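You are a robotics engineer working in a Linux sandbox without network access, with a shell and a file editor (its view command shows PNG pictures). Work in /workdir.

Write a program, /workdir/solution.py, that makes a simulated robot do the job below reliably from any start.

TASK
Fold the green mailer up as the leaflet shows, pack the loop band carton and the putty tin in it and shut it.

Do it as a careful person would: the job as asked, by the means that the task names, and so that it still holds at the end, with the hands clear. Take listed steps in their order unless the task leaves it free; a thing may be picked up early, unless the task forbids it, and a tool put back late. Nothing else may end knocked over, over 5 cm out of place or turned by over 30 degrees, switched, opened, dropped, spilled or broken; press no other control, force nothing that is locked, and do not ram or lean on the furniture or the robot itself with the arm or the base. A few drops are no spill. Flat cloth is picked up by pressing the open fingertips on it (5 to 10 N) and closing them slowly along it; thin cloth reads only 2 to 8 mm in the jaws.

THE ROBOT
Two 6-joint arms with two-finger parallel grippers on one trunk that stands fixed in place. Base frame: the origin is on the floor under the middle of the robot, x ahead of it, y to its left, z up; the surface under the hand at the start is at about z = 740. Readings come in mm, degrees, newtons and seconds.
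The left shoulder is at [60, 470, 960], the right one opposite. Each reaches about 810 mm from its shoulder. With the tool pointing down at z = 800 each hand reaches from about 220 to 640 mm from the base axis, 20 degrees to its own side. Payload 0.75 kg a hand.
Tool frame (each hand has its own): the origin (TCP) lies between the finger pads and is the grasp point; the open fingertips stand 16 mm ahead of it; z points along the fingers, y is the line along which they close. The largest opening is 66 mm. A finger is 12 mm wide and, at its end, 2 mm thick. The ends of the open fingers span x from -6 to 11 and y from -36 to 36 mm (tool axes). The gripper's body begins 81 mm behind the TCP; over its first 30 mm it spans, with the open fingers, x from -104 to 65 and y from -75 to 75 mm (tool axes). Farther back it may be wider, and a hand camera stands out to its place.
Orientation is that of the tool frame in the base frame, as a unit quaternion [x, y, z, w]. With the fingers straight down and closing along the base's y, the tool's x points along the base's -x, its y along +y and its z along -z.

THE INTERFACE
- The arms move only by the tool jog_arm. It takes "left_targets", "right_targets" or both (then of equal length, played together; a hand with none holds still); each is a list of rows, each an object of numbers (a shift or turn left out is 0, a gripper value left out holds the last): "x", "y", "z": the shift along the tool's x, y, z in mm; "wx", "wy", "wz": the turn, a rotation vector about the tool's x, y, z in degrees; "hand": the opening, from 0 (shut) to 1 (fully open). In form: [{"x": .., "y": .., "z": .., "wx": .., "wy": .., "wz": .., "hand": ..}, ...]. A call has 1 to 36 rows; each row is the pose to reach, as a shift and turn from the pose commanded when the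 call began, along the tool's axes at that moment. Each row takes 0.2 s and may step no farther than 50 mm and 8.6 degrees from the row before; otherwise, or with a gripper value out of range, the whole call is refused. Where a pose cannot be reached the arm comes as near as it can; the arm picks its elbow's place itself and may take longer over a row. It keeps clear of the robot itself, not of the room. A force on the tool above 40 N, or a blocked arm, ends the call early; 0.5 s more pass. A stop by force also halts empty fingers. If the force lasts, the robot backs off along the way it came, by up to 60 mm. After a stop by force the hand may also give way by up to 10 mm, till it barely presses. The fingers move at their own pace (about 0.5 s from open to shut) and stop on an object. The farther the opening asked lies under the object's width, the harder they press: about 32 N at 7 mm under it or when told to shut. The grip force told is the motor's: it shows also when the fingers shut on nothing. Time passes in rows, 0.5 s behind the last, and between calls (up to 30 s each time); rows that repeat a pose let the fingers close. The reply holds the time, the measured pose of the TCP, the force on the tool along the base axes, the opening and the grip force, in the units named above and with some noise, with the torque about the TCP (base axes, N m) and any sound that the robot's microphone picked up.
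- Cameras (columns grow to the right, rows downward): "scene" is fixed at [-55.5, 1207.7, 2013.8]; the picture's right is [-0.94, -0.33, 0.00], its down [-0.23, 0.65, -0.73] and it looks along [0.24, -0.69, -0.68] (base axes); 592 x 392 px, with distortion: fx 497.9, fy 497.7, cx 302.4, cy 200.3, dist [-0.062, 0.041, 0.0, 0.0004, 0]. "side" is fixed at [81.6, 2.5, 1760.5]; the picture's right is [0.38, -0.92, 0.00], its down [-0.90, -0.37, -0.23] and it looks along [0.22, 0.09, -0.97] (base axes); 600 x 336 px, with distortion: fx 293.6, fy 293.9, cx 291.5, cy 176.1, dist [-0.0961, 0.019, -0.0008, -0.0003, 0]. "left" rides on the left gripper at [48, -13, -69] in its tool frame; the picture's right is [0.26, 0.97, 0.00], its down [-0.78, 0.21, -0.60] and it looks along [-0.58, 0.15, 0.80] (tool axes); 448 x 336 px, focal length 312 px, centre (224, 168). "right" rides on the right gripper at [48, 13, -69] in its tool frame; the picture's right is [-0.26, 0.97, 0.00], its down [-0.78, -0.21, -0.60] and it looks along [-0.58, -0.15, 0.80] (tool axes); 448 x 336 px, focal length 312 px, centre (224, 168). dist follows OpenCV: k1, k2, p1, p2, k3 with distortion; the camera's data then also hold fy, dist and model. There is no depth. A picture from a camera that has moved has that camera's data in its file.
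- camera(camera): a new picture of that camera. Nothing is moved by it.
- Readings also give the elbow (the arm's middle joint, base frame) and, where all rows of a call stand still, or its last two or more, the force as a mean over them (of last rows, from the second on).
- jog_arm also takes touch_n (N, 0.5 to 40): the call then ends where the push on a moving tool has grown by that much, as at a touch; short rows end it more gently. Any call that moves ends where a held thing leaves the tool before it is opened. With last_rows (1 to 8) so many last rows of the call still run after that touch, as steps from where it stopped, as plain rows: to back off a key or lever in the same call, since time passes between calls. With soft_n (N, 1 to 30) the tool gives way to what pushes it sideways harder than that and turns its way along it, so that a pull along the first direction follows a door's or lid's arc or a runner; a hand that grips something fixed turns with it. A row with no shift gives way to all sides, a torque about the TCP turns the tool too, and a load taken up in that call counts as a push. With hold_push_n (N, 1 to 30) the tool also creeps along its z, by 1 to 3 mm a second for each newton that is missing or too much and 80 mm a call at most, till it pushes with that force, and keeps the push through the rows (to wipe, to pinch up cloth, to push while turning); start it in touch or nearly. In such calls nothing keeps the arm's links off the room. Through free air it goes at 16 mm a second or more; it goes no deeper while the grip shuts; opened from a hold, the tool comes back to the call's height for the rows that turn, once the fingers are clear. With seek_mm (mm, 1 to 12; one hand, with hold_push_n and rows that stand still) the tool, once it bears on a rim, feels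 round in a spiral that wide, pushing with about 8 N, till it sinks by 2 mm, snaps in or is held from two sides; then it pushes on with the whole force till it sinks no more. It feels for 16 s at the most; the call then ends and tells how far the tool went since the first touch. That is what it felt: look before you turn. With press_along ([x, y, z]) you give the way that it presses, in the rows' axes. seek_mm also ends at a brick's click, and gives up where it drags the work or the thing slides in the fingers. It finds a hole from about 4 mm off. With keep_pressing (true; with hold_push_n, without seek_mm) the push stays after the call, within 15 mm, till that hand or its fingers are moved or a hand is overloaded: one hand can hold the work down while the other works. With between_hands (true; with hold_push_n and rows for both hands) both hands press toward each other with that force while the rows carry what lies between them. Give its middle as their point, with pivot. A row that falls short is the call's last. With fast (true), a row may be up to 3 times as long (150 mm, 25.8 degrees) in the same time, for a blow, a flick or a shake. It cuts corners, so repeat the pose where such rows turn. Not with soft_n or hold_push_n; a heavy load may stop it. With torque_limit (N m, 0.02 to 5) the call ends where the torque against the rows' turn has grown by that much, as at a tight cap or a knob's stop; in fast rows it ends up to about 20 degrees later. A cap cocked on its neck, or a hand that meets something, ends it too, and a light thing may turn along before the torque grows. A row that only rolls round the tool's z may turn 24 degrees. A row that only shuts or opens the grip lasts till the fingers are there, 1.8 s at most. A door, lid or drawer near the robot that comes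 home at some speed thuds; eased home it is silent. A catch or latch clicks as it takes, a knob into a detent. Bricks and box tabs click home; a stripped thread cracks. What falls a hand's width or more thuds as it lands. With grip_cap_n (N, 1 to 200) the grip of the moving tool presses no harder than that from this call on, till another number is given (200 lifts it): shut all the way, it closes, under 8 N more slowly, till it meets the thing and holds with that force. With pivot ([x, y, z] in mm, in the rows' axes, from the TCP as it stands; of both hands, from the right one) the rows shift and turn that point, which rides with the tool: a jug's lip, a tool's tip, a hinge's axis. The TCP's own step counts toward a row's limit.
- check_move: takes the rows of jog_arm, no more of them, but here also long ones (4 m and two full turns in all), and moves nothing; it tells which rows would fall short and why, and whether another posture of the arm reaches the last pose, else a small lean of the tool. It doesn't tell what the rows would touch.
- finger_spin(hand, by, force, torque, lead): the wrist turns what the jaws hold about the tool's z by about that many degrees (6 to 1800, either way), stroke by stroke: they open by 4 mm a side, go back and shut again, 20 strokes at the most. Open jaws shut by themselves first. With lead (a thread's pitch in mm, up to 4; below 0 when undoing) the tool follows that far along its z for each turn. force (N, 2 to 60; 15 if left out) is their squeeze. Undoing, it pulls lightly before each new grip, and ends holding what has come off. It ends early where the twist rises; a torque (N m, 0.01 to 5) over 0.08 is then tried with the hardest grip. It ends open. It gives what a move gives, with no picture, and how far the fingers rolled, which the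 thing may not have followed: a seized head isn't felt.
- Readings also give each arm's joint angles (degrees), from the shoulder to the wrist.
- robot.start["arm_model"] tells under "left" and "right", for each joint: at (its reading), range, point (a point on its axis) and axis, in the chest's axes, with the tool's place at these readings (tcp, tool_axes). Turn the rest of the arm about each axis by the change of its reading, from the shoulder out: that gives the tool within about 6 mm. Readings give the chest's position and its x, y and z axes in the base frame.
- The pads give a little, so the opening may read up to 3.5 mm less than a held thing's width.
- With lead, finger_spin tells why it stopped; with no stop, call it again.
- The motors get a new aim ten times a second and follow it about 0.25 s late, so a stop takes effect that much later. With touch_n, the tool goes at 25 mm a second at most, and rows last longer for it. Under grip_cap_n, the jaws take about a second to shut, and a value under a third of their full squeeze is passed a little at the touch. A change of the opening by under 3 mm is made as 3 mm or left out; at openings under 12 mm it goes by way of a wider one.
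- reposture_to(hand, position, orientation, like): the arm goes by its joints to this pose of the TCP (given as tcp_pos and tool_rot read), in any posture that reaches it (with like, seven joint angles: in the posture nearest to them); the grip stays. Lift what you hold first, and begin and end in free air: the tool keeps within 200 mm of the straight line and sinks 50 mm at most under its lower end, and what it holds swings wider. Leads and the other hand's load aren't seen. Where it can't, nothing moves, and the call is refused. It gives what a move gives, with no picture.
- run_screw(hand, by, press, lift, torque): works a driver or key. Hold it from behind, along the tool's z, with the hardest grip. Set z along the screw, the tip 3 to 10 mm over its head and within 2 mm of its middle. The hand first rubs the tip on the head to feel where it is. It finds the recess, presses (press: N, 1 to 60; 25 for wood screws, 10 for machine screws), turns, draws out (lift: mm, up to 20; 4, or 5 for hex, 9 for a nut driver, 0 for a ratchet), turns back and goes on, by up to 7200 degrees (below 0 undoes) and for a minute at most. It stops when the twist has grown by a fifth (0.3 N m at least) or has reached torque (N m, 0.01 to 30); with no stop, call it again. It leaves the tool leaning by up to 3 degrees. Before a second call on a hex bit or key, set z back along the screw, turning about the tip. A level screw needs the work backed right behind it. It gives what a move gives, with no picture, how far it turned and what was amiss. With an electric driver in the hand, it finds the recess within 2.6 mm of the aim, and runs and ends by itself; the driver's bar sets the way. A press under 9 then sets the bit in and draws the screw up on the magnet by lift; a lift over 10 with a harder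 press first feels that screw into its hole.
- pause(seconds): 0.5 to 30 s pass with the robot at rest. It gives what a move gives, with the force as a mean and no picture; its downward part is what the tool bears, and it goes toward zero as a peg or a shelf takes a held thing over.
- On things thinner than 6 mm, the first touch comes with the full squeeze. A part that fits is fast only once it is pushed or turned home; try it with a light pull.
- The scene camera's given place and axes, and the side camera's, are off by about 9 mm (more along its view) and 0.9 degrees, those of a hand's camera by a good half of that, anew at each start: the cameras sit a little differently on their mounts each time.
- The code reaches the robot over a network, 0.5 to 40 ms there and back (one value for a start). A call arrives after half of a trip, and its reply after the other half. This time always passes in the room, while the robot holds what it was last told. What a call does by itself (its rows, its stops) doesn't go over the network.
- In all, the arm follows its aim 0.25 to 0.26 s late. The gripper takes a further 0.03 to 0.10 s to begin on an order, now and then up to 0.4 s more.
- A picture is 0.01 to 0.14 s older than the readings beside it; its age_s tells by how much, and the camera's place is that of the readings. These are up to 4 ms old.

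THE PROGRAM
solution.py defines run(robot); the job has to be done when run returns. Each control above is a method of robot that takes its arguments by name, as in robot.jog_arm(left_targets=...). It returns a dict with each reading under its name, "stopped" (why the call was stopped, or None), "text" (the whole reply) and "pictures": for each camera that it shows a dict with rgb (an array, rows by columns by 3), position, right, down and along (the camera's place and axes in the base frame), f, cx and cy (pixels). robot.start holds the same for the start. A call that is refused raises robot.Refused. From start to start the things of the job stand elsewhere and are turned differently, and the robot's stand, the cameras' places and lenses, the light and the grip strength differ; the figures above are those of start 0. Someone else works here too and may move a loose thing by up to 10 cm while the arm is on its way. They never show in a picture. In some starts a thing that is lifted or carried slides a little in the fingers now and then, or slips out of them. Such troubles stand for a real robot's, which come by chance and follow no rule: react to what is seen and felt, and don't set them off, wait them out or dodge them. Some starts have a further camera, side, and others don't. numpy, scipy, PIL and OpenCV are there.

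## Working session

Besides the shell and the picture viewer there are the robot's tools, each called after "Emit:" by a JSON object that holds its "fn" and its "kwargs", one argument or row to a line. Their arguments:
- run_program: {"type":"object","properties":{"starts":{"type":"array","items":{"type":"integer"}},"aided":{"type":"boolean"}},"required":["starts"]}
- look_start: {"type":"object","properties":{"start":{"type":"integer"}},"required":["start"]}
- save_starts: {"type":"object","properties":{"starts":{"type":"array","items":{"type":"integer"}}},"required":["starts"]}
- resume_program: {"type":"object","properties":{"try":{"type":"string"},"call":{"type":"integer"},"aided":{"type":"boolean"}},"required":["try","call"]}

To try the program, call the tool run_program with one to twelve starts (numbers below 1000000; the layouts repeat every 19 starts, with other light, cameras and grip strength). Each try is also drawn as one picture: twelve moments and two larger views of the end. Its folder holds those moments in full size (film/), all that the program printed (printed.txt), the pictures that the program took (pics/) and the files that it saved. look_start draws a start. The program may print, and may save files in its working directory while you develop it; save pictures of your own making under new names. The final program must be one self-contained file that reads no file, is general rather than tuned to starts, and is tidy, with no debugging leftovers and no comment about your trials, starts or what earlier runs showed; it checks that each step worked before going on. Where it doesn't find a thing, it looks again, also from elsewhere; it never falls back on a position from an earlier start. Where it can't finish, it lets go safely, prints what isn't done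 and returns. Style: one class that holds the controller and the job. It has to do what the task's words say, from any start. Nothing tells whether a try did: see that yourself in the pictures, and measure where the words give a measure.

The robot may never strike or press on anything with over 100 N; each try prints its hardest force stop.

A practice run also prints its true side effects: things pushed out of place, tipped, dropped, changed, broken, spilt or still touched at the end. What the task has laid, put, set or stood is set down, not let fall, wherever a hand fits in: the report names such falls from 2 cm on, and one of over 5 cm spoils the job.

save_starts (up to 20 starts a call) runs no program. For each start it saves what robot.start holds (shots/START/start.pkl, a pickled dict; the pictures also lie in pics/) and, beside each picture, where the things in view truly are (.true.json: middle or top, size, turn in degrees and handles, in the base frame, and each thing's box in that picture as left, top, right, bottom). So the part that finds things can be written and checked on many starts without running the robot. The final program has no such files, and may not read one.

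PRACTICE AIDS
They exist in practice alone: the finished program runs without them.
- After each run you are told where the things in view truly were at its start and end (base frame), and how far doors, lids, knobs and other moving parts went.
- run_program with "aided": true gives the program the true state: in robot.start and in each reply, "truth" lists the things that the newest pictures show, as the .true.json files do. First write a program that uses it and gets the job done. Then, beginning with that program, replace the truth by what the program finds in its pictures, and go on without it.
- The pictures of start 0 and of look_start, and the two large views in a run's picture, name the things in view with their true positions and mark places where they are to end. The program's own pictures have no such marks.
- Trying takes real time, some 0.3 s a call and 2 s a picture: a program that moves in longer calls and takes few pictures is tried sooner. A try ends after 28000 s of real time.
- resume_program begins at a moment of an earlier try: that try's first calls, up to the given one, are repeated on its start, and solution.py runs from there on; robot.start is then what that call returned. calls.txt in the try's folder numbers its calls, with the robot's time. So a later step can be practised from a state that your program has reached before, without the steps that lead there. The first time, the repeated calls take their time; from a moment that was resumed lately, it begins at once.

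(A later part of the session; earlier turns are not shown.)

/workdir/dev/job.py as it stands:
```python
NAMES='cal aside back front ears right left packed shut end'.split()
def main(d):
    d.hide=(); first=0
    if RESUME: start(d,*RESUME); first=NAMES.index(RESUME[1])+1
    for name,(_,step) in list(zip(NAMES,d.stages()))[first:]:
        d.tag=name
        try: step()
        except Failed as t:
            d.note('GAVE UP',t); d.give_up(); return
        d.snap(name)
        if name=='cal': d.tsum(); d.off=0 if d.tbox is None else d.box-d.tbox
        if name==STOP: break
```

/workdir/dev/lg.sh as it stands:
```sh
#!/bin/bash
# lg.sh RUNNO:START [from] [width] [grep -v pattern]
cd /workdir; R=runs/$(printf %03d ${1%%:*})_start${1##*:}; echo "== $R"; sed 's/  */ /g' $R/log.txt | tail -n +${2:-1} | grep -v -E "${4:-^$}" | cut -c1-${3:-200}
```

```bash
cd /workdir; ls; ls runs 2>/dev/null | tail -20; bash dev/lg.sh 67:15 | tail -40
```

```text
__pycache__
dev
pics
runs
shots
solution.py
src
start0
066_start16
066_start17
066_start18
066_start2
066_start4
066_start5
066_start6
066_start8
067_start13
067_start14
067_start15
067_start17
067_start18
067_start20
067_start21
067_start3
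067_start4
067_start5
067_start7
067_start8
281 chink 5.00 @402,-4,743 y0 t1 BW:88 FW:87.9 LBE:84.6 LFE:83.8 RBE:89.5 RFE:89.5 RIW:88.9 ROW:89.5 RWT:90.5
284 pry 7.20 1.36,-1.53,-0.75 @403,-6,742 y-1 t1 FW:87.9 LBE:84.8 LFE:84.6 LIW:9.6 LOW:46.5 LWT:10.4 RBE:89.5 RFE:89.5 RIW:88.9 ROW:89.5 RWT:90.5
285 pried @403,-6,742 y-1 t0 FW:87.9 LBE:84.9 LFE:84 LOW:18.7 RBE:89.5 RFE:89.5 RIW:88.9 ROW:89.5 RWT:90.5
289 rolled @402,-6,742 y-1 t0 FW:88 LBE:89.5 LFE:89.5 LIW:67.7 LOW:89.1 LWT:94.5 RBE:89.5 RFE:89.5 RIW:89 ROW:89.5 RWT:90.4
290 pinched @402,-5,742 y0 t0 FW:87.4 LBE:90 LFE:90 LIW:107.9 LOW:90.4 LWT:72.3 RBE:89.5 RFE:89.5 RIW:89.1 ROW:89.5 RWT:90.3
291 leaned 0 @402,-5,742 y0 t0 FW:87.4 LBE:90 LFE:90 LIW:104.8 LOW:90.4 LWT:75.5 RBE:89.5 RFE:89.5 RIW:89.1 ROW:89.5 RWT:90.3
292 leaned 0 @402,-5,742 y1 t0 FW:87.5 LBE:90 LFE:90 LIW:103.4 LOW:90.4 LWT:76.9 RBE:89.5 RFE:89.5 RIW:89.1 ROW:89.5 RWT:90.3
297 left l -5,90,69 e 1.3,0.6,-3.3 F 3,-3,24 g0 heard: click, click @401,-5,741 y1 t0 FW:87.3 LBE:89.5 LFE:89.5 LIW:88.9 LOW:89.5 LWT:90.5 RBE:89.5 RFE:89.5 RIW:89.2 ROW:89.5 RWT:90.1
297 seated 2 -3.65,91.05,65.69 @401,-5,741 y1 t0 FW:87.3 LBE:89.5 LFE:89.5 LIW:88.9 LOW:89.5 LWT:90.5 RBE:89.5 RFE:89.5 RIW:89.2 ROW:89.5 RWT:90.1
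303 LOC 400,-4,0 d 1.0,1.0,-1.0 sh 0.80 LOW=90(90) LWT=88(90) LIW=92(89)
303 SNAP left
306 look loop band carton 216.08,363.15,740.00,81.51 0.69 T 217,363,749 y-98 t0
308 packed l -188,333,90 e -2.2,1.3,6.2 F -2,1,-5 g66 left hand out of reach, approached as far as the arm can: row 18 (row 18: the arm would meet the robot's body; @400,-5,741 y1 t0 LBE:89.5 LFE:89.5
308 TROUBLE a hand met something on its way @400,-5,741 y1 t0 LBE:89.5 LFE:89.5 LIW:88.8 LOW:89.6 LWT:90.5
314 LOC 400,-4,0 d 1.1,1.0,-1.0 sh 0.80 
317 look loop band carton 216.71,363.32,740.00,81.51 0.69 T 217,363,749 y-98 t0
317 packed -214.59,314.71,0.00 -150.04,421.13,19.00
317 AGAIN the loop band carton is not packed
319 look loop band carton 216.66,362.73,740.00,81.51 0.69 T 217,363,749 y-98 t0
321 packed l -188,333,90 e -1.9,0.3,7.8 F -2,1,-3 g66 left hand out of reach, approached as far as the arm can: row 18 (row 18: the arm would meet the robot's body; @400,-5,741 y1 t0 LBE:89.5 LFE:89.5
321 TROUBLE a hand met something on its way @400,-5,741 y1 t0 LBE:89.5 LFE:89.5 LIW:88.8 LOW:89.6 LWT:90.5
327 LOC 400,-5,0 d 0.8,0.3,-0.9 sh 0.82 
330 look loop band carton 215.87,363.18,740.00,81.51 0.69 T 217,363,749 y-98 t0
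330 packed -214.46,315.70,0.00 -149.72,422.18,19.00
330 AGAIN the loop band carton is not packed
332 look loop band carton 216.40,362.86,740.00,81.51 0.68 T 217,363,749 y-98 t0
334 packed l -187,334,90 e -2.1,1.1,7.4 F -2,3,-0 g66 left hand out of reach, approached as far as the arm can: row 18 (row 18: the arm would meet the robot's body; @400,-5,741 y1 t0 LBE:89.5 LFE:89.5
334 TROUBLE a hand met something on its way @400,-5,741 y1 t0 LBE:89.5 LFE:89.5 LIW:88.8 LOW:89.6 LWT:90.5
340 LOC 400,-5,0 d 0.8,0.3,-1.0 sh 0.81 
343 look loop band carton 216.16,362.87,740.00,81.51 0.69 T 217,363,749 y-98 t0
343 packed -215.09,314.89,0.00 -150.60,421.28,19.00
343 AGAIN the loop band carton is not packed
345 look loop band carton 216.18,363.28,740.00,81.51 0.69 T 217,363,749 y-98 t0
347 packed l -188,334,90 e -2.3,-0.1,6.8 F 0,1,-3 g66 left hand out of reach, approached as far as the arm can: row 18 (row 18: the arm would meet the robot's body; @400,-5,741 y1 t0 LBE:89.5 LFE:89.5
347 TROUBLE a hand met something on its way @400,-5,741 y1 t0 LBE:89.5 LFE:89.5 LIW:88.8 LOW:89.6 LWT:90.5
353 LOC 401,-5,0 d 1.2,0.1,-0.9 sh 0.80 
356 look loop band carton 216.05,362.69,740.00,-98.55 0.69 T 217,363,749 y-98 t0
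356 packed -214.83,315.35,0.00 -150.01,421.87,19.00
356 AGAIN the loop band carton is not packed
356 GAVE UP the loop band carton is not packed
```

```bash
cd /workdir; cat dev/lg.sh; cat dev/go.sh; wc -l src/*; cat src/f_pack.py
```

```text
#!/bin/bash
# lg.sh RUNNO:START [from] [width] [grep -v pattern]
cd /workdir; R=runs/$(printf %03d ${1%%:*})_start${1##*:}; echo "== $R"; sed 's/  */ /g' $R/log.txt | tail -n +${2:-1} | grep -v -E "${4:-^$}" | cut -c1-${3:-200}
#!/bin/sh
# dev/go.sh [RUN SNAP] [STOP]
cd /workdir
if [ $# -ge 2 ]; then echo "RESUME=('$1','$2'); STOP='$3'"; else echo "RESUME=None; STOP='$1'"; fi > dev/cfg.py
sh dev/mk2.sh dev/h.py dev/job.py dev/cfg.py
  397 src/a_head.py
  228 src/b_arm.py
  191 src/c_calib.py
  135 src/c_see.py
  379 src/d_fold.py
   96 src/e_shut.py
  206 src/f_pack.py
  161 src/g_job.py
 1793 total

    # ---------------------------------------------------------------- the carton and the tin

    def spot_item(self, item, picture):
        """The best fit of a thing's place (x, y, z, heading) in a picture, and how good it is."""
        (eye, axes), best = picture['camera'], (None, 0.0)
        for patch in patches(tint(picture['rgb'], item) * picture['usable'] > 1):
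            ray = rays_of(picture, axes, patch.mean(0))[0]
            spot = eye + ray * (TABLE + 15 - eye[2]) / min(ray[2], -0.01)
            if 140 < spot[0] < 760 and abs(spot[1]) < 620:
                floor = TABLE + CARD * (np.abs(self.local(spot)[:2]) < (62, 98)).all()
                fit = (fit_carton if item is CARTON else fit_tin)(
                    picture, patch, lambda x: (turns(Z, x[:, 3]), x[:, :3]), [*spot[:2], floor, 0], [28, 28, 0, 90 * (item is CARTON)])
                best = max(best, fit, key=lambda fit: fit[1])
        return best

    def look_at(self, spot, distance):
        """A picture of a spot on the table, taken with the hand of that side; None if it is out of reach."""
        hand = 'left' if spot[1] > 0 else 'right'
        for tilt in (-20, 0, 20):
            pose = self.view_pose(hand, np.array([*spot[:2], TABLE]), distance, tilt, 0, 0)
            if self.joints_for(hand, pose) is not None and self.room(pose) > 20:
                self.travel(hand, pose)
                return self.look(hand)
        return None

    def travel(self, hand, goal):
        """Takes one hand to a pose, over the mailer, with the other hand out of the way."""
        if abs(self.aim[OTHER[hand]].p[1]) < 300:
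            self.swing(**{OTHER[hand]: self.park_pose(OTHER[hand])})
        self.swing(**{hand: goal})

    def find(self, item):
        """Looks for a thing where it was last seen, then farther and farther from there."""
        last = self.places.get(item.name, (330, 330 if item is CARTON else -330))[:2]
        spots = [(x, y * side) for x, y in SEARCH_SPOTS for side in (1, -1)]
        for spot in [last] + sorted(spots, key=lambda spot: np.hypot(*np.subtract(spot, last))):
            for distance, enough in ((380, 0.6), (280, 0.35)):
                picture = self.look_at(spot, distance)
                spot, quality = self.spot_item(item, picture) if picture else (None, 0.0)
                self.note('look', item.name, spot, quality, self.titem(item))
                if quality < 0.25:
                    break
                if quality > enough:
                    self.places[item.name] = spot
                    return spot
        raise Failed(f'the {item.name} was not found')

    @staticmethod
    def corners(item, place):
        return place[:3] + item.corners @ turn(place[3] * Z).T

    @staticmethod
    def item_grip(item, place, tilt, gap=OPENING):
        """The pose that grips a thing at this place; the hand leans away from its camera's side."""
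        frame = turn(place[3] * Z)
        return Pose(place[:3] + frame @ [-item.offset, 0, 4.5], frame @ turn(-tilt * Y) @ tool_axes(-Z, X), gap)

    def ease(self, hand, pose):
        """How much room a pose has: to the stand and the mailer, and to the ends of the joints' ranges."""
        joints = [self.joints_for(hand, raised(pose, lift)) for lift in (0, 80)]
        if any(q is None for q in joints):
            return -np.inf
        spare = np.degrees(np.minimum(joints - JOINT_MIN - [0, 0, 0.2, 0, 0, 0], JOINT_MAX - joints)).min()
        return min(self.room(pose), self.card_room([pose], 30)[0], spare, 15)

    def take(self, item, goals):
        """Grips a thing in a way that suits one of the goals; gives the hand, its tilt and that goal."""
        for _ in range(5):
            place = self.find(item)
            hand = 'left' if place[1] > 0 else 'right'
            choices = [(place + [0, 0, 0, spin], tilt, goal) for tilt in (10, 0, 16) for goal in goals(hand)
                       for spin in range(0, 360, item.alike)]
            place, tilt, goal = max(choices, key=lambda c: min(self.ease(hand, self.item_grip(item, p, c[1])) for p in c[::2])
                                    - 0.01 * self.roll_between(hand, *(self.item_grip(item, p, c[1]) for p in c[::2])))
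            grip = self.item_grip(item, place, tilt)
            peek = grip._replace(p=grip.p + 85 * Z + (item.offset + 35 - tilt) * turn(place[3] * Z)[:, 0])
            if self.joints_for(hand, peek) is None or self.card_room([peek], 30)[0] < 10:
                peek = raised(grip, 85)
            self.travel(hand, peek)
            seen, quality = self.spot_item(item, self.look(hand))
            self.note('peek', seen, quality, 'grip', place, tilt, goal, self.titem(item))
            if quality < 0.4 or np.linalg.norm(seen[:2] - place[:2]) > 12:
                self.move(**{hand: raised(peek, 60)})
                continue
            place = np.append(seen[:3], place[3] + (item is CARTON) * ((seen[3] - place[3] + 90) % 180 - 90))
            grip = self.item_grip(item, place, tilt)
            self.move(**{hand: raised(grip, 50)})
            self.move(**{hand: grip}, speed=60, rest=1)
            if self.pose(hand).p[2] < grip.p[2] + 5:
                self.move(**{hand: grip._replace(gap=item.width - 6)}, rest=4)
                self.note('gripped', self.reading[hand + '_gripper_width'], self.reading[hand + '_finger_force'])
                if self.holds(hand, item):
                    return hand, tilt, goal
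            self.let_go(hand, OPENING)
        raise Failed(f'the {item.name} could not be gripped')

    def roll_between(self, hand, a, b):
        qa, qb = self.joints_for(hand, a), self.joints_for(hand, b)
        return 0.0 if qa is None or qb is None else np.degrees(abs(qa[5] - qb[5]))

    def holds(self, hand, item):
        return abs(self.reading[hand + '_gripper_width'] - item.width + 1) < 4.5 and self.reading[hand + '_finger_force'] > 6

    def let_go(self, hand, gap, height=110):
        here = self.aim[hand]._replace(gap=gap)
        self.move(**{hand: here}, rest=3)
        self.move(**{hand: here._replace(p=np.append(here.p[:2], TABLE + height))}, speed=100)
        self.move(**{hand: self.aim[hand]._replace(gap=OPENING)}, rest=2)

    def route(self, start, goal):
        """The poses by which a thing is carried: low over the table, round the lid and over the side wall."""
        def at(pose, height, aside=0.0):
            v = self.local(pose.p)[1]
            return pose._replace(p=np.append(pose.p[:2], TABLE + height) + self.way(0, np.sign(v) * max(aside - abs(v), 0), 0))

        if self.angles['back'] < 30:
            return [at(start, 32), at(goal, 32)]
        if abs(self.local(start.p)[1]) < 190:
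            return [at(start, 88), at(goal, 88)]
        gate = goal._replace(p=self.at(self.local(goal.p)[0], np.sign(self.local(start.p)[1]), 0))
        return [at(start, 32), at(start, 36, 275), at(gate, 40, 275), at(gate, 88, 175), at(goal, 88)]

    def carry(self, item, goals):
        """Picks a thing up and sets it down at a goal; tells whether it stayed in the fingers."""
        hand, tilt, goal = self.take(item, goals)
        down = self.item_grip(item, goal, tilt, item.width - 6)
        self.load = hand, item, [self.aim[hand]]
        for pose in self.route(self.aim[hand], down):
            if self.holds(hand, item):
                self.swing(**{hand: pose})
                self.load[2].append(pose)
        if self.holds(hand, item):
            shift = (self.slid(hand, item, tilt) if item is CARTON else 0.0) * turn(goal[3] * Z)[:, 0]
            self.move(**{hand: [pose._replace(p=pose.p - shift) for pose in (self.aim[hand], down)]}, speed=50, rest=1)
        kept, self.load = self.holds(hand, item), None
        self.note('carried', kept, self.pose(hand).p - down.p, self.titem(item))
        self.places[item.name] = self.pose(hand).p
        self.let_go(hand, item.width + 8)
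        return kept

    def put_back(self):
        """Takes the carried thing back along its way and sets it down where it was."""
        (hand, item, poses), self.load = self.load, None
        if self.holds(hand, item):
            self.move(**{hand: poses[::-1]}, speed=80, rest=1)
        self.let_go(hand, item.width + 8)

    def slid(self, hand, item, tilt):
        """How far a held thing lies along its length from where it was gripped."""
        picture, pose = self.look(hand), self.pose(hand)
        frame = pose.R @ self.item_grip(item, np.zeros(4), tilt).R.T

        def poses(x):
            return frame @ turns(Y, x[:, 3]), pose.p + ([item.offset, 0, -4.5] + x[:, :3]) @ frame.T

        fits = [fit_carton(picture, patch, poses, [0, 0, 0, 0], [16, 0, 8, 12])
                for patch in patches(tint(picture['rgb'], item) > 1)]
        shift, quality = max(fits, key=lambda fit: fit[1], default=(None, 0.0))
        self.note('slid', shift, quality)
        return shift[0] - np.clip(shift[0], -2, 2) if quality > 0.2 else 0.0

    def clutter(self, item, spot):
        """The share of a patch of table, large enough for a thing, that does not look bare."""
        picture = self.look_at(spot, 330)
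        if picture is None:
            return 1.0
        extent = item.corners.max(0) + 12
        patch = np.array([(x, y, 0) for x in np.arange(-extent[0], extent[0], 3) for y in np.arange(-extent[1], extent[1], 3)])
        pixels = project(picture, *picture['camera'], patch + [*spot, TABLE])
        shades = np.log([sample(picture['rgb'][..., k].astype(float), pixels) + 10 for k in range(3)]).T
        return np.mean(np.abs(shades - np.median(shades, 0)).max(1) > 0.5)

    def set_aside(self, item):
        """Moves a thing that lies where the hands will sweep while they fold."""
        for _ in range(5):
            place = self.find(item)
            x, y, _ = np.abs(self.corners(item, place)).T
            if not (((y < 292) & (x < 555)) | ((y < 385) & (352 < x) & (x < 550))).any():
                return
            clutter = {}
            for x, y in item.spots:
                spot = x, y * np.sign(place[1])
                clutter[spot] = self.clutter(item, spot)
                if clutter[spot] < 0.01:
                    break
            self.note('clutter', clutter)
            spot = min(clutter, key=clutter.get)
            goals = [np.array([*spot, TABLE, spin]) for spin in range(0, 360, item.alike)]
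            self.attempt(lambda: self.carry(item, lambda hand: goals))
        raise Failed(f'the {item.name} could not be moved out of the way')

    def pack(self, item):
        """Sets a thing down on the mailer's floor, on the side that is still free."""
        def berths(hand):
            u, v = item.berth
            others = [self.local(self.places[name][:3])[1] for name in self.packed]
            return [np.append(self.at(u, v * (-np.sign(others[0]) if others else SIDE[hand]), CARD), self.box[2])]

        self.carry(item, berths)

    def lies_inside(self, item):
        """Whether a thing lies on the mailer's floor, clear of where the flap and the wings go."""
        corners = np.array([self.local(corner) for corner in self.corners(item, self.find(item))])
        self.note('packed', corners.min(0), corners.max(0))
        return corners[:, 0].min() > -55 and corners[:, 0].max() < 64 and np.abs(corners[:, 1]).max() < 82
```

```bash
cd /workdir; cat src/a_head.py src/b_arm.py
```

```text
"""Folds the green mailer, packs the carton and the tin in it and shuts it.

Lengths are in mm, forces in N. Mailer frame: origin under the middle of the floor, u toward the
lid, v to the left, w up. The pose of a hand is the point between its fingertips and its tool axes.
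"""
import re
from collections import namedtuple

import cv2
import numpy as np
from scipy import ndimage
from scipy.optimize import least_squares
from scipy.spatial.transform import Rotation

HANDS = ('left', 'right')
SIDE = {'left': 1, 'right': -1}
OTHER = {'left': 'right', 'right': 'left'}
TABLE, TABLE_FRICTION = 740.0, 0.35
X, Y, Z = np.eye(3)

# The arms: lengths, the joint ranges that are used, and how far the soft joints (degrees) yield to a torque (N m).
UPPER_ARM, FOREARM, HAND_LENGTH = np.array([60.0, 0.0, 300.0]), 300.0, 199.7
JOINT_MIN = np.radians([-173, -102, 17, -173, 4, -173])
JOINT_MAX = np.radians([173, 68, 176, 173, 124, 173])
JOINT_SAG = np.array([0.0, 0.14, 0.21, 0.4, 0.35, 0.5])
JOINT_GIVE = np.array([0.72, 0.18, 0.21, 0.8, 0.45, 0.8])
JOINT_BIAS = np.array([-0.06, 0.05, 0.0, 0.04, 0.17, 0.0])
JOINT_DRAG = np.array([0.12, 0.25, 0.33, 0.13, 0.19, 0.13])
TIP = np.array([3.9, 0.0, 16.0])
OPENING = 66.0
FINGER_LINES = np.array([[(-9.67, 35.24, -10), (-1.05, 33, 16)], [(-1.05, 33, 16), (8.91, 33, 16)],
                         [(8.91, 34.67, 16), (14.49, 45.26, -10)]])

HAND_PARTS = np.array([[(-22, -75, -111), (22, 75, -81)], [(25, -32, -105), (68, 32, -60)],
                       [(-104, -32, -155), (-45, 32, -95)], [(-38, -38, -235), (38, 38, -111)]], float)
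HAND_HULL = np.array([(x, y, z) for part in HAND_PARTS for x in part[:, 0] for y in part[:, 1] for z in part[:, 2]])
HAND_SKIN = np.vstack([np.stack(np.meshgrid(*np.linspace(*part, 5).T), -1).reshape(-1, 3) for part in HAND_PARTS])
FINGER_SKIN = np.array([(x, side, 16 - s) for s in range(0, 66, 5) for x in (-1 - 0.33 * s, 9 + 0.22 * s) for side in (-1, 1)])
STAND_FRONT, STAND_TOP = 175.0, 835.0
DETOURS = [(0, 0), (30, 0), (0, 30), (60, 0), (50, 50), (0, 80), (110, 20), (100, 100)]

# Where the mailer lies (x, y, heading) while it is flat, and once its back wall stands.
FLAT_STATION, STATION = np.array([295.0, 20.0, 11.0]), np.array([400.0, 0.0, 0.0])

# Views of the flat blank: u, v of the spot looked at, distance, tilt, heading and roll of the hand.
SURVEY_VIEWS = [(70, 20, 380, 0, 0, 0), (40, 110, 300, -10, 0, 60), (0, 170, 240, 0, 0, 95), (30, 140, 240, 25, 50, -10),
                (120, 60, 300, 20, 0, 10), (60, 40, 260, 15, 0, -60), (60, 140, 220, 20, -50, 40),
                (90, 120, 190, -10, 0, -20)]

# The left half of the flat blank's outline.
CARD = 3.0
HALF_OUTLINE = [
    (-113, 0), (-116.2, 8.5), (-124.1, 11.2), (-124.1, 95), (-122.1, 95), (-120, 127.1), (-106.2, 152),
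    (-67.5, 152), (-65, 149), (-65, 95), (-61.7, 98.3), (-62.6, 161.3), (-58.5, 161.3), (-55.4, 228.5),
    (-45, 228.5), (-43, 229.7), (-22, 229.7), (-20, 228.5), (20, 228.5), (22, 229.7), (43, 229.7),
    (45, 228.5), (55.4, 228.5), (58.5, 161.3), (62.6, 161.3), (61.7, 98.3), (65, 95), (65, 149),
    (67.5, 152), (106.2, 152), (120, 127.1), (122.1, 95), (124.1, 95), (124.1, 87.2), (127.5, 87.2),
    (129.5, 98.4), (138.5, 112.3), (153.3, 125.7), (177.4, 140.7), (218.6, 140.7), (237.5, 87.2),
    (244.5, 87.4), (244.5, 82.2), (281.4, 82.2), (290, 79.4), (297.1, 73.2), (301, 63.4), (301, 0)]
OUTLINE = np.array(HALF_OUTLINE + [(u, -v) for u, v in HALF_OUTLINE[-2:0:-1]], float)

# The panels: the one that each hangs on, its crease (a point and the way outward) and its outline when flat.
Panel = namedtuple('Panel', 'parent crease outward outline')
PANELS = {
    'floor': Panel(None, (0, 0), (1, 0), [(-61.5, -98.3), (61.5, -98.3), (61.5, 98.3), (-61.5, 98.3)]),
    'front': Panel('floor', (-61.5, 0), (-1, 0), [
        (-61.5, 95), (-124.1, 95), (-124.1, 11.2), (-116.2, 8.5), (-113, 0), (-116.2, -8.5), (-124.1, -11.2),
        (-124.1, -95), (-61.5, -95)]),
    'back': Panel('floor', (61.5, 0), (1, 0), [(61.5, -95), (124.5, -95), (124.5, 95), (61.5, 95)]),
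    'lid': Panel('back', (124.5, 0), (1, 0), [(124.5, -87.2), (244.2, -87.2), (244.2, 87.2), (124.5, 87.2)]),
    'flap': Panel('lid', (244.2, 0), (1, 0), [
        (244.2, -82.2), (281.4, -82.2), (290, -79.4), (297.1, -73.2), (301, -63.4), (301, 63.4), (297.1, 73.2),
        (290, 79.4), (281.4, 82.2), (244.2, 82.2)])}
for _hand in HANDS:
    for _name, _parent, _v, _outline in (
            ('front ear', 'front', 95, [(-65, 95), (-65, 149), (-67.5, 152), (-106.2, 152), (-120, 127.1), (-122.1, 95)]),
            ('back ear', 'back', 95, [(122.1, 95), (120, 127.1), (106.2, 152), (67.5, 152), (65, 149), (65, 95)]),
            ('wall', 'floor', 98.3, [(61.7, 98.3), (62.6, 161.3), (-62.6, 161.3), (-61.7, 98.3)]),
            ('rim', _hand + ' wall', 161.3, [(58.5, 161.3), (58.2, 168.2), (-58.2, 168.2), (-58.5, 161.3)]),
            ('lining', _hand + ' rim', 168.2, [(58.2, 168.2), (55.4, 228.5), (-55.4, 228.5), (-58.2, 168.2)]),
            ('wing', 'lid', 87.2, [(237.5, 87.2), (218.6, 140.7), (177.4, 140.7), (153.3, 125.7), (138.5, 112.3),
                                   (129.5, 98.4), (127.5, 87.2)])):
        PANELS[f'{_hand} {_name}'] = Panel(_parent, (0, SIDE[_hand] * _v), (0, SIDE[_hand]),
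                                           [(u, SIDE[_hand] * v) for u, v in _outline[::SIDE[_hand]]])

BOUNDS = np.array([[(*np.min(p.outline, 0), 0), (*np.max(p.outline, 0), CARD)] for p in PANELS.values()])

CORNERS = np.array([(*corner, CARD / 2) for panel in PANELS.values() for corner in panel.outline])
CORNER_PANELS = np.array([k for k, panel in enumerate(PANELS.values()) for _ in panel.outline])

# The blank in cells of a quarter of a millimetre: 2 on its green face, 1 on its cut edge.
SHEET_CORNER = np.array([-130.0, -235.0])
SHEET = cv2.fillPoly(np.zeros((1880, 1750), np.uint8), [np.int32(np.round(4 * (OUTLINE - SHEET_CORNER)))], 1)
SHEET += cv2.erode(SHEET, np.ones((5, 5), np.uint8))

# Rolling a side in: angle of the wall and of the two creases on its top, slope and tilt of the hand, force.
LIFT_PATH = [(15, 18, 45, 0, 1), (30, 28, 48, 0, 1), (50, 38, 62, 0, 1.5), (68, 50, 78, 15, 2), (82, 65, 86, 28, 2),
             (89, 80, 90, 30, 2.5)]
TUCK_PATH = [(89, 80, 90, 30, 2.5, 15), (90, 105, 90, 30, 3, 11), (90, 130, 96, 28, 3, 2), (90, 150, 102, 28, 2, 2),
             (90, 162, 105, 28, 1, 2)]

# How a side may stand (wall, rim, lining): rolled in, or sprung back.
SIDE_STATES = [(90, 88, 92)] + [(wall, roll / 2, roll / 2) for wall in range(0, 73, 6) for roll in range(0, 151, 15)]

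# How the lid may stand after the flap was pushed at the front wall: with the flap inside it, or outside.
LID_STATES = ([{'lid': lid, 'flap': 90 + 0.65 * (90 - lid)} for lid in range(62, 92, 4)]
              + [{'lid': lid, 'flap': flap} for lid in range(30, 85, 6) for flap in (45, 55, 65)])

# The things to pack: width, corners, the turns that leave it alike, how far off its middle it is gripped,
# its place in the mailer, and places beside the work where it can wait.
Item = namedtuple('Item', 'name width corners alike offset berth spots')
ITEM_HEIGHT, STRIPE = 19.0, 17.0
CARTON = Item('loop band carton', 50.0, np.array([(u, v, w) for u in (-50, 50) for v in (-25, 25) for w in (0, ITEM_HEIGHT)]),
              180, 15.0, (2, 36), ((290, 362), (290, 420), (260, 345)))
TIN = Item('putty tin', 56.0, np.array([(28 * np.cos(a), 28 * np.sin(a), w) for a in np.radians(range(0, 360, 15))
                                        for w in (0, ITEM_HEIGHT)]), 30, 0.0, (-10, 36), ((588, 258), (285, 325), (588, 310)))
PRINT_SPOTS = np.array([(side * u, v, ITEM_HEIGHT) for side in (1, -1) for u in (7, 21, 35, 46, 48.5, 51.5, 54)
                        for v in (-29, -26.5, -23.5, -21, -14, -3, 4, 6.5, 9.5, 12, 21, 23.5, 26.5, 29)])
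SEARCH_SPOTS = [(330, 330), (500, 300), (300, 450), (480, 450), (300, 170), (520, 130), (640, 300)]
COMPASS = np.array([(np.cos(a), np.sin(a)) for a in np.radians(np.arange(0, 360, 7.5))])

Pose = namedtuple('Pose', 'p R gap push', defaults=(None, (0.0, 0.0, 0.0)))


class Failed(Exception):
    """A step that cannot be finished."""


def unit(v):
    v = np.asarray(v, float)
    return v / np.linalg.norm(v)


def sin(degrees):
    return np.sin(np.radians(degrees))


def cos(degrees):
    return np.cos(np.radians(degrees))


def turn(rotvec):
    """The matrix of a rotation vector given in degrees."""
    return cv2.Rodrigues(np.radians(np.asarray(rotvec, float)))[0]


def rotvec(R):
    return Rotation.from_matrix(R).as_rotvec(degrees=True)


def tool_axes(fingers, back):
    """Tool axes from the way the fingers point and, roughly, the side that the camera is on."""
    z = unit(fingers)
    x = unit(back - z * (z @ back))
    return np.column_stack([x, np.cross(z, x), z])


def raised(pose, height):
    return pose._replace(p=pose.p + height * Z)


def folded(name, angles):
    """The turn and the shift that take a panel from the flat blank to its place at these crease angles."""
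    panel = PANELS[name]
    if panel.parent is None:
        return np.eye(3), np.zeros(3)
    R, shift = folded(panel.parent, angles)
    fold = turn(angles.get(name, 0.0) * np.array([panel.outward[1], -panel.outward[0], 0]))
    crease = np.array([*panel.crease, CARD / 2])
    return R @ fold, shift + R @ (crease - fold @ crease)


def between(name, low, high):
    """The guesses for a crease that may stand anywhere in a range."""
    return [{name: angle} for angle in np.arange(low, high + 1, 4.0)]


def about_y(a):
    c, s = np.cos(a), np.sin(a)
    return np.array([[c, 0, s], [0, 1, 0], [-s, 0, c]])


def about_z(a):
    c, s = np.cos(a), np.sin(a)
    return np.array([[c, -s, 0], [s, c, 0], [0, 0, 1]])


def shoulder(hand):
    return np.array([60.0, 470.0 * SIDE[hand], 960.0])


def forward(hand, q):
    """TCP, tool axes, joint axes and a point on each axis, for the joint angles q (radians)."""
    side, base = SIDE[hand], shoulder(hand)
    waist = about_z(-side * q[0])
    upper = waist @ about_y(q[1])
    fore = upper @ about_y(q[2])
    rolled = fore @ about_z(-side * q[3])
    R = rolled @ about_y(q[4]) @ about_z(-side * q[5])
    elbow = base + upper @ UPPER_ARM
    wrist = elbow + fore[:, 2] * FOREARM
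    axes = np.array([-side * Z, waist[:, 1], waist[:, 1], -side * fore[:, 2], rolled[:, 1], -side * R[:, 2]])
    return wrist + R[:, 2] * HAND_LENGTH, R, axes, np.array([base, base, elbow, wrist, wrist, wrist])


def inverse(hand, p, R):
    """The joint angles for a pose of the TCP, with elbow up and wrist down; None if out of reach."""
    side, wrist = SIDE[hand], p - R[:, 2] * HAND_LENGTH - shoulder(hand)
    upper, kink = np.linalg.norm(UPPER_ARM), np.arctan2(UPPER_ARM[0], UPPER_ARM[2])
    stretch = (wrist @ wrist - upper ** 2 - FOREARM ** 2) / (2 * upper * FOREARM)
    if abs(stretch) > 1:
        return None
    bend, heading = np.arccos(stretch), np.arctan2(wrist[1], wrist[0])
    lift = (np.arctan2(np.hypot(*wrist[:2]), wrist[2])
            - np.arctan2(FOREARM * np.sin(bend), upper + FOREARM * np.cos(bend)))
    M = (about_z(heading) @ about_y(lift + bend)).T @ R
    return np.array([-side * heading, lift - kink, bend + kink, -side * np.arctan2(M[1, 2], M[0, 2]),
                     np.arccos(np.clip(M[2, 2], -1, 1)), -side * np.arctan2(M[2, 1], -M[2, 0])])


def past_stand(eye, points):
    """Which points on the table can be seen from eye, over the edge of the robot's stand."""
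    share = min(1.0, (STAND_TOP - TABLE) / (eye[2] - TABLE))
    return np.minimum(points[:, 0], points[:, 0] + share * (eye[0] - points[:, 0])) > STAND_FRONT + 10


def project(picture, place, axes, points):
    """The pixels of points, for a camera at place with the axes right, down and along as columns."""
    d = (points - place) @ axes
    x, y = np.moveaxis(d[..., :2] / np.maximum(d[..., 2:], 1.0), -1, 0)
    if 'dist' in picture:
        k1, k2, p1, p2, k3 = picture['dist']
        r = np.minimum(x * x + y * y, 3)
        gain = 1 + k1 * r + k2 * r * r + k3 * r ** 3
        x, y = x * gain + 2 * p1 * x * y + p2 * (r + 2 * x * x), y * gain + p1 * (r + 2 * y * y) + 2 * p2 * x * y
    return np.stack([picture['f'] * x + picture['cx'], picture.get('fy', picture['f']) * y + picture['cy']], -1)


def rays_of(picture, axes, pixels):
    """The unit directions in which a camera sees these pixels."""
    lens = np.array([[picture['f'], 0, picture['cx']], [0, picture.get('fy', picture['f']), picture['cy']], [0, 0, 1]])
    flat = cv2.undistortPoints(np.reshape(pixels, (-1, 1, 2)).astype(float), lens, np.array(picture.get('dist', [0.0] * 5)))
    rays = np.column_stack([flat[:, 0], np.ones(len(flat))]) @ axes.T
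    return rays / np.linalg.norm(rays, axis=1)[:, None]


def camera_pose(picture):
    U, _, V = np.linalg.svd(np.array([picture['right'], picture['down'], picture['along']], float).T)
    return np.array(picture['position'], float), U @ V


def sample(image, pixels, outside=0.0):
    return ndimage.map_coordinates(image, [pixels[..., 1], pixels[..., 0]], order=1, cval=outside)


def chroma(rgb):
    return rgb.astype(np.float32) @ np.float32([-0.5, 1, -0.5])


def greenness(rgb):
    f = cv2.GaussianBlur(rgb.astype(np.float32), (0, 0), 0.7)
    return (f[..., 1] - np.maximum(f[..., 0], f[..., 2] - 2)) / (f.mean(-1) + 12)


def tint(rgb, item):
    """How much each pixel has of the carton's yellow or the tin's red; above 1 it has that colour."""
    r, g, b = cv2.GaussianBlur(rgb.astype(np.float32), (0, 0), 0.7).transpose(2, 0, 1)
    if item is TIN:
        excess = (r - np.maximum(g, b) - np.maximum(g - b, 0)) / 0.16
    else:
        excess = (np.minimum(r, g) - b - 0.7 * np.abs(r - g)) / 0.26
    return excess / ((r + g + b) / 3 + 12) * (excess > 0.45 * ndimage.maximum_filter(excess, 5))


def patches(mask):
    """The pixels of each patch of a mask."""
    mask = ndimage.binary_opening(mask, np.ones((2, 2)))
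    labels, count = ndimage.label(ndimage.binary_dilation(mask, iterations=3))
    found = (np.argwhere(mask & (labels == k + 1))[:, ::-1] for k in range(count))
    return [patch for patch in found if len(patch) > 80]


def grid_search(score, start, spans):
    """The parameters, within spans of start, that score highest; score takes rows of them and a slack in pixels."""
    x, spans = np.array(start, float), np.array(spans, float)
    for count, slack in ((8, 6.0), (3, 4.0), (3, 2.5), (3, 2.0)):
        steps = [np.linspace(-span, span, 2 * count + 1 if span else 1) for span in spans]
        tries = x + np.stack(np.meshgrid(*steps), -1).reshape(-1, len(x))
        scores = score(tries, slack)
        x, spans = tries[scores.argmax()], spans * 1.3 / count
    return x, scores.max()


def placed(points, frames, origins):
    """A thing's points for each of these poses."""
    return origins[:, None] + points @ frames.transpose(0, 2, 1)


def fit_tin(picture, patch, poses, start, spans):
    """The pose at which the tin's picture holds a red patch and touches it from the most sides, and that share."""
< truncated lines 301-326 >
...cture['usable']), (0, 0), slack / 3), pixels) @ weight
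                       for image, weight in zip((yellow, dark), weights)) / on_top.sum()

        fits.append(grid_search(score, start, spans))
    return max(fits, key=lambda fit: fit[1])


def turns(axis, degrees):
    return Rotation.from_rotvec(np.outer(degrees, axis), degrees=True).as_matrix()


def edge_points(polygon, step):
    """Points along a polygon's sides and the direction of the side at each."""
    points, ways = [], []
    for a, b in zip(polygon, np.roll(polygon, -1, 0)):
        length = np.linalg.norm(b - a)
        if length >= 6:
            n = max(1, int((length - 4) / step))
            points.append(a + ((2 + (np.arange(n) + 0.5) / n * (length - 4)) / length)[:, None] * (b - a))
            ways.append(np.tile((b - a) / length, (n, 1)))
    return np.vstack(points), np.vstack(ways)


BORDERS = np.array([(k, *point, w, *way, 0) for k, panel in enumerate(PANELS.values())
                    for point, way in zip(*edge_points(np.array(panel.outline, float), 4.0)) for w in (0, CARD)])


def shaped(angles):
    """The turns and the shifts of all panels at these crease angles."""
    return tuple(map(np.array, zip(*(folded(name, angles) for name in PANELS))))


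def borders(shape, which=slice(None), along=0.0):
    """Points on the borders of the panels' faces, in the mailer's frame."""
    rows = BORDERS[which]
    turns, shifts = (a[rows[:, 0].astype(int)] for a in shape)
    return np.einsum('nij,nj->ni', turns, rows[:, 1:4] + along * rows[:, 4:]) + shifts


def cast(shape, place, rays):
    """For each ray: how far off it meets the card, and whether on a green face rather than a cut edge."""
    turns, shifts = shape
    starts, ways = np.einsum('pji,pj->pi', turns, place - shifts), (rays @ turns + 1e-9).astype(np.float32)
    a, b = ((BOUNDS[:, k] - starts).astype(np.float32)[:, None] / ways for k in (0, 1))
    near, far = np.minimum(a, b).max(-1), np.maximum(a, b).min(-1)
    panel, ray = np.nonzero((near < far) & (near > 0))
    reach = near[panel, ray, None] + (far - near)[panel, ray, None] * np.linspace(0, 1, 5)
    cells = np.int32(4 * (starts[panel, None, :2] + reach[..., None] * ways[panel, ray, None, :2] - SHEET_CORNER) + 0.5)
    sheet = SHEET[cells[..., 1], cells[..., 0]]
    reach = np.where(sheet > 0, reach, np.inf).min(1)
    order = np.argsort(-reach)
    depth, green = np.full(len(rays), np.inf), np.zeros(len(rays), bool)
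    depth[ray[order]], green[ray[order]] = reach[order], sheet[order, 0] == 2
    return depth, green


def edge_normals(picture, camera, points, ways, outward):
    """Pixels of edge points and the unit normals of the edges there, on the side of outward."""
    pixels = project(picture, *camera, points)
    along = project(picture, *camera, points + 0.5 * ways) - pixels
    normals = np.column_stack([-along[:, 1], along[:, 0]])
    normals *= np.sign((normals * (project(picture, *camera, points + 0.5 * outward) - pixels)).sum(1))[:, None]
    return pixels, normals / (np.linalg.norm(normals, axis=1)[:, None] + 1e-9)


def half_level(image, pixels, normals):
    """How far along the normals a nearby fall of the image lies, and how high it is."""
    profile = sample(image, pixels[:, None] + np.arange(-4, 4.1, 0.5)[:, None] * normals[:, None])
    high, low = profile[:, :3].mean(1), profile[:, -3:].mean(1)
    return 0.5 * ((profile[:, 2:-2] - low[:, None]) / (high - low + 1e-6)[:, None]).sum(1) - 3.25, high - low


class MailerPacker:
    """The controller of both arms and the job."""

    def __init__(self, robot):
        self.robot = robot
        self.reading = robot.start
        self.command = {}
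        self.drift = {hand: np.zeros(6) for hand in HANDS}
        self.aim = {}
        self.errors = {hand: np.zeros(18) for hand in HANDS}
        self.mount = {}
        self.clear_view = {}
        self.sightings = []
        self.box = None
        self.places = {}
        self.packed = []
        self.load = None
        self.clicks = 0
        self.angles = dict.fromkeys(list(PANELS)[1:], 0.0)
        for hand in HANDS:
            place, axes = camera_pose(robot.start['pictures'][hand])
            p, R = forward(hand, self.joints(hand))[:2]
            self.mount[hand] = R.T @ (place - p), R.T @ axes
            self.aim[hand] = self.pose(hand)

    # ---------------------------------------------------------------- where the hands truly are

    def joints(self, hand):
        R = Rotation.from_quat(self.reading[hand + '_tool_rot']).as_matrix()
        q = inverse(hand, np.array(self.reading[hand + '_tcp_pos'], float), R)
        return q if q is not None else np.radians(np.delete(self.reading[hand + '_joint angles'], 2))

    def true_tool(self, hand, q, errors=None):
        """The TCP and tool axes at the joint readings q, with the arm's errors taken out.

        errors: six joint offsets, shift and turn of the arm's base, shift and turn of its camera.
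        """
        e = self.errors[hand] if errors is None else errors
        p, R = forward(hand, q + np.radians(e[:6]))[:2]
        lean = turn(e[9:12])
        return shoulder(hand) + e[6:9] + lean @ (p - shoulder(hand)), lean @ R

    def true_camera(self, hand, q, errors=None):
        e = self.errors[hand] if errors is None else errors
        p, R = self.true_tool(hand, q, e)
        place, axes = self.mount[hand]
        return p + R @ (place + e[12:15]), R @ turn(e[15:18]) @ axes

    def pose(self, hand):
        p, R = self.true_tool(hand, self.joints(hand))
        return Pose(p + R @ TIP, R, self.reading[hand + '_gripper_width'])

    def joints_for(self, hand, pose):
        """The joint readings at which the hand truly has this pose; None if it cannot."""
        e = self.errors[hand]
        back = turn(-e[9:12])
        q = inverse(hand, shoulder(hand) + back @ (pose.p - pose.R @ TIP - shoulder(hand) - e[6:9]), back @ pose.R)
        if q is None:
            return None
        q = q - np.radians(e[:6])
        return q if (q > JOINT_MIN).all() and (q < JOINT_MAX).all() else None

    @staticmethod
    def room(pose):
        """How far the hand's body is from the table and from the stand that the arms are on."""
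        body = pose.p + (HAND_HULL - TIP) @ pose.R.T
        points = np.vstack([body, (body + pose.p) / 2, pose.p])
        return min(body[:, 2].min() - TABLE, np.maximum(points[:, 0] - STAND_FRONT, points[:, 2] - STAND_TOP).min())

    # ---------------------------------------------------------------- moving

    def order(self, control, **arguments):
        try:
            self.reading = getattr(self.robot, control)(**arguments)
        except self.robot.Refused as refusal:
            raise Failed(f'the robot refused a move: {refusal}') from refusal

    def wait(self, seconds):
        self.order('pause', seconds=seconds)

    @staticmethod
    def loads(hand, q, push):
        """The joint torques (N m) that bear the arm's weight, and those that make the push."""
        p, R, axes, points = forward(hand, q)
        masses = ((0.8, points[1:3].mean(0), 2), (0.75, points[2:4].mean(0), 3),
                  (0.9, points[3] + R @ [-15, 0, 75], 6))
        weight = np.zeros(6)
        for mass, centre, n in masses:
            weight[:n] += 9.81e-3 * mass * np.cross(axes, centre - points)[:n, 2]
        return weight, 1e-3 * np.cross(axes, p + R @ TIP - points) @ np.asarray(push, float)

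    def motor_pose(self, hand, q, push, drift):
        """What to command so that the soft, dragging joints come to rest at q."""
        weight, work = self.loads(hand, q, push)
        drag = JOINT_DRAG + np.array([0, 0.07 * abs(weight[1]), 0, 0, 0, 0])
        return forward(hand, q + np.radians(JOINT_BIAS + JOINT_SAG * weight + JOINT_GIVE * work + drag * drift))[:2]

    def anchor(self, hand):
        """Commands the present pose anew, so that later shifts start from a known command."""
        here = self.pose(hand)
        self.drift[hand] = np.zeros(6)
        p, R = self.motor_pose(hand, self.joints(hand), here.push, 0.0)
        self.order('reposture_to', hand=hand, position=p.tolist(), orientation=Rotation.from_matrix(R).as_quat().tolist())
        self.command[hand], self.aim[hand] = (p, R), here._replace(gap=self.aim[hand].gap)

    def steps(self, paths, speed, spin):
        """Both hands' paths cut into rows; a path that is shorter waits at its end."""
        rows = {hand: [] for hand in paths}
        last = {hand: self.aim[hand] for hand in paths}
        for k in range(max(map(len, paths.values()))):
            goals = {hand: path[min(k, len(path) - 1)] for hand, path in paths.items()}
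            turns = {hand: rotvec(last[hand].R.T @ goal.R) for hand, goal in goals.items()}
            n = max(max(np.linalg.norm(goal.p - last[hand].p) / speed, np.linalg.norm(turns[hand]) / spin)
                    for hand, goal in goals.items())
            n = max(1, int(np.ceil(5 * n - 1e-6)))
            for hand, goal in goals.items():
                a = last[hand]
                gap = a.gap if goal.gap is None else goal.gap
                for t in np.arange(1, n + 1) / n:
                    rows[hand].append(Pose(a.p + t * (goal.p - a.p), a.R @ turn(t * turns[hand]),
                                           a.gap + t * (gap - a.gap),
                                           (1 - t) * np.asarray(a.push) + t * np.asarray(goal.push)))
                last[hand] = rows[hand][-1]
        return rows

    def move(self, speed=150.0, spin=33.0, rest=0, **paths):
        """Takes the hands along straight pieces through lists of poses (mm/s, degrees/s)."""
        paths = {hand: [path] if isinstance(path, Pose) else list(path) for hand, path in paths.items()}
        rows = {hand: poses + poses[-1:] * rest for hand, poses in self.steps(paths, speed, spin).items()}
        plan = {hand: self.motor_rows(hand, poses) for hand, poses in rows.items()}
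        count = len(next(iter(plan.values())))
        for first in range(0, count, 36):
            stop = self.play({hand: plan[hand][first:first + 36] for hand in plan})
            if stop and 'left the tool' not in self.reading['text']:
                raise Failed('a hand met something on its way')
            if stop:
                done = min(first + stop, count - 1)
                return self.move(speed, spin, **{hand: poses[done:] for hand, poses in rows.items()})

    def motor_rows(self, hand, poses):
        drift, rows = self.drift[hand], []
        q = self.joints_for(hand, self.aim[hand])
        q = self.joints(hand) if q is None else q
        for pose in poses:
            before, q = q, self.joints_for(hand, pose)
            if q is None:
                raise Failed(f'the {hand} hand cannot reach {np.round(pose.p).tolist()}')
            drift = np.clip(drift + np.degrees(q - before) / 0.15, -1, 1)
            rows.append((pose, drift, self.motor_pose(hand, q, pose.push, drift)))
        return rows

    def play(self, plan):
        """One call of jog_arm; gives the row at which it was stopped, or 0."""
        targets = {}
        for hand, rows in plan.items():
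            p0, R0 = self.command[hand]
            targets[hand + '_targets'] = [
                dict(zip(('x', 'y', 'z', 'wx', 'wy', 'wz', 'hand'),
                         map(float, [*R0.T @ (p - p0), *rotvec(R0.T @ R), np.clip(pose.gap / OPENING, 0, 1)])))
                for pose, _, (p, R) in rows]
        self.order('jog_arm', **targets)
        self.clicks += self.reading['text'].count('click')
        stop = 0
        if self.reading['stopped'] or 'out of reach' in self.reading['text']:
            row = re.search(r'in row (\d+)', self.reading['text'])
            stop = min(int(row[1]) if row else 36, len(rows))
        reply = self.reading
        for hand, rows in plan.items():
            self.aim[hand], self.drift[hand], self.command[hand] = rows[stop - 1]
            if stop:
                self.anchor(hand)
        self.reading = dict(self.reading, text=reply['text'])
        return stop

    def swing(self, **goals):
        """Takes the hands to their goals through free air."""
        self.move(speed=190.0, spin=35.0, rest=1, **{hand: self.free_path(hand, goal) for hand, goal in goals.items()})

    def free_path(self, hand, goal):
        """A path on which the joints turn evenly, bulged outward or upward as far as the card needs it."""
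        start, a, b = self.aim[hand], self.joints(hand), self.joints_for(hand, goal)
        if b is None:
            raise Failed(f'the {hand} hand cannot reach {np.round(goal.p).tolist()}')
        plain = []
        for t in np.linspace(0, 1, 7)[1:-1]:
            p, R = self.true_tool(hand, a + t * (b - a))
            p = p + R @ TIP
            plain.append(Pose(np.append(p[:2], max(p[2], min(start.p[2], goal.p[2]))), R, goal.gap))
        if self.box is None:
            return plain + [goal]
        enough, best = min(20, *self.card_room([start, goal]) - 2), (-np.inf, plain)
        for out, up in DETOURS:
            path = [pose._replace(p=pose.p + share * (out * SIDE[hand] * Y + up * Z))
                    for pose, share in zip(plain, (0.7, 1, 1, 1, 0.7))]
            poses = self.steps({hand: path + [goal]}, 75, 30)[hand]
            if all(self.joints_for(hand, pose) is not None for pose in poses):
                room = self.card_room(poses).min()
                best = max(best, (min(room, enough) - 0.04 * (out + up), path), key=lambda choice: choice[0])
                if room >= enough:
                    break
        if out or up: self.note('detour', hand, best[1][2].p - plain[2].p, enough, best[0])
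        return best[1] + [goal]

    # ---------------------------------------------------------------- the mailer's frame

    def at(self, u, v, w):
        return np.array([*self.box[:2], TABLE]) + self.way(u, v, w)

    def way(self, u, v, w):
        return about_z(np.radians(self.box[2])) @ np.array([u, v, w], float)

    def local(self, p):
        return (p - np.array([*self.box[:2], TABLE])) @ about_z(np.radians(self.box[2]))

    def on(self, name, point, angles):
        """Where a point of the flat blank is when the creases stand at these angles."""
        R, shift = folded(name, angles)
        return self.at(*R @ np.array(point, float) + shift)

    def card_room(self, poses, spared=0):
        """How far the hand is from the card at each pose; spared is a length of the fingertips to leave out."""
        turns, shifts = shaped(self.angles)
        fingers, rooms = FINGER_SKIN[FINGER_SKIN[:, 2] <= 16 - spared], []
        for pose in poses:
            skin = np.vstack([HAND_SKIN, fingers * [1, 0.45 * pose.gap, 1]])
            flat = (self.local(pose.p + (skin - TIP) @ pose.R.T) - shifts[:, None]) @ turns
            rooms.append(np.linalg.norm(flat - np.clip(flat, BOUNDS[:, :1], BOUNDS[:, 1:]), axis=-1).min())
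        return np.array(rooms)
```

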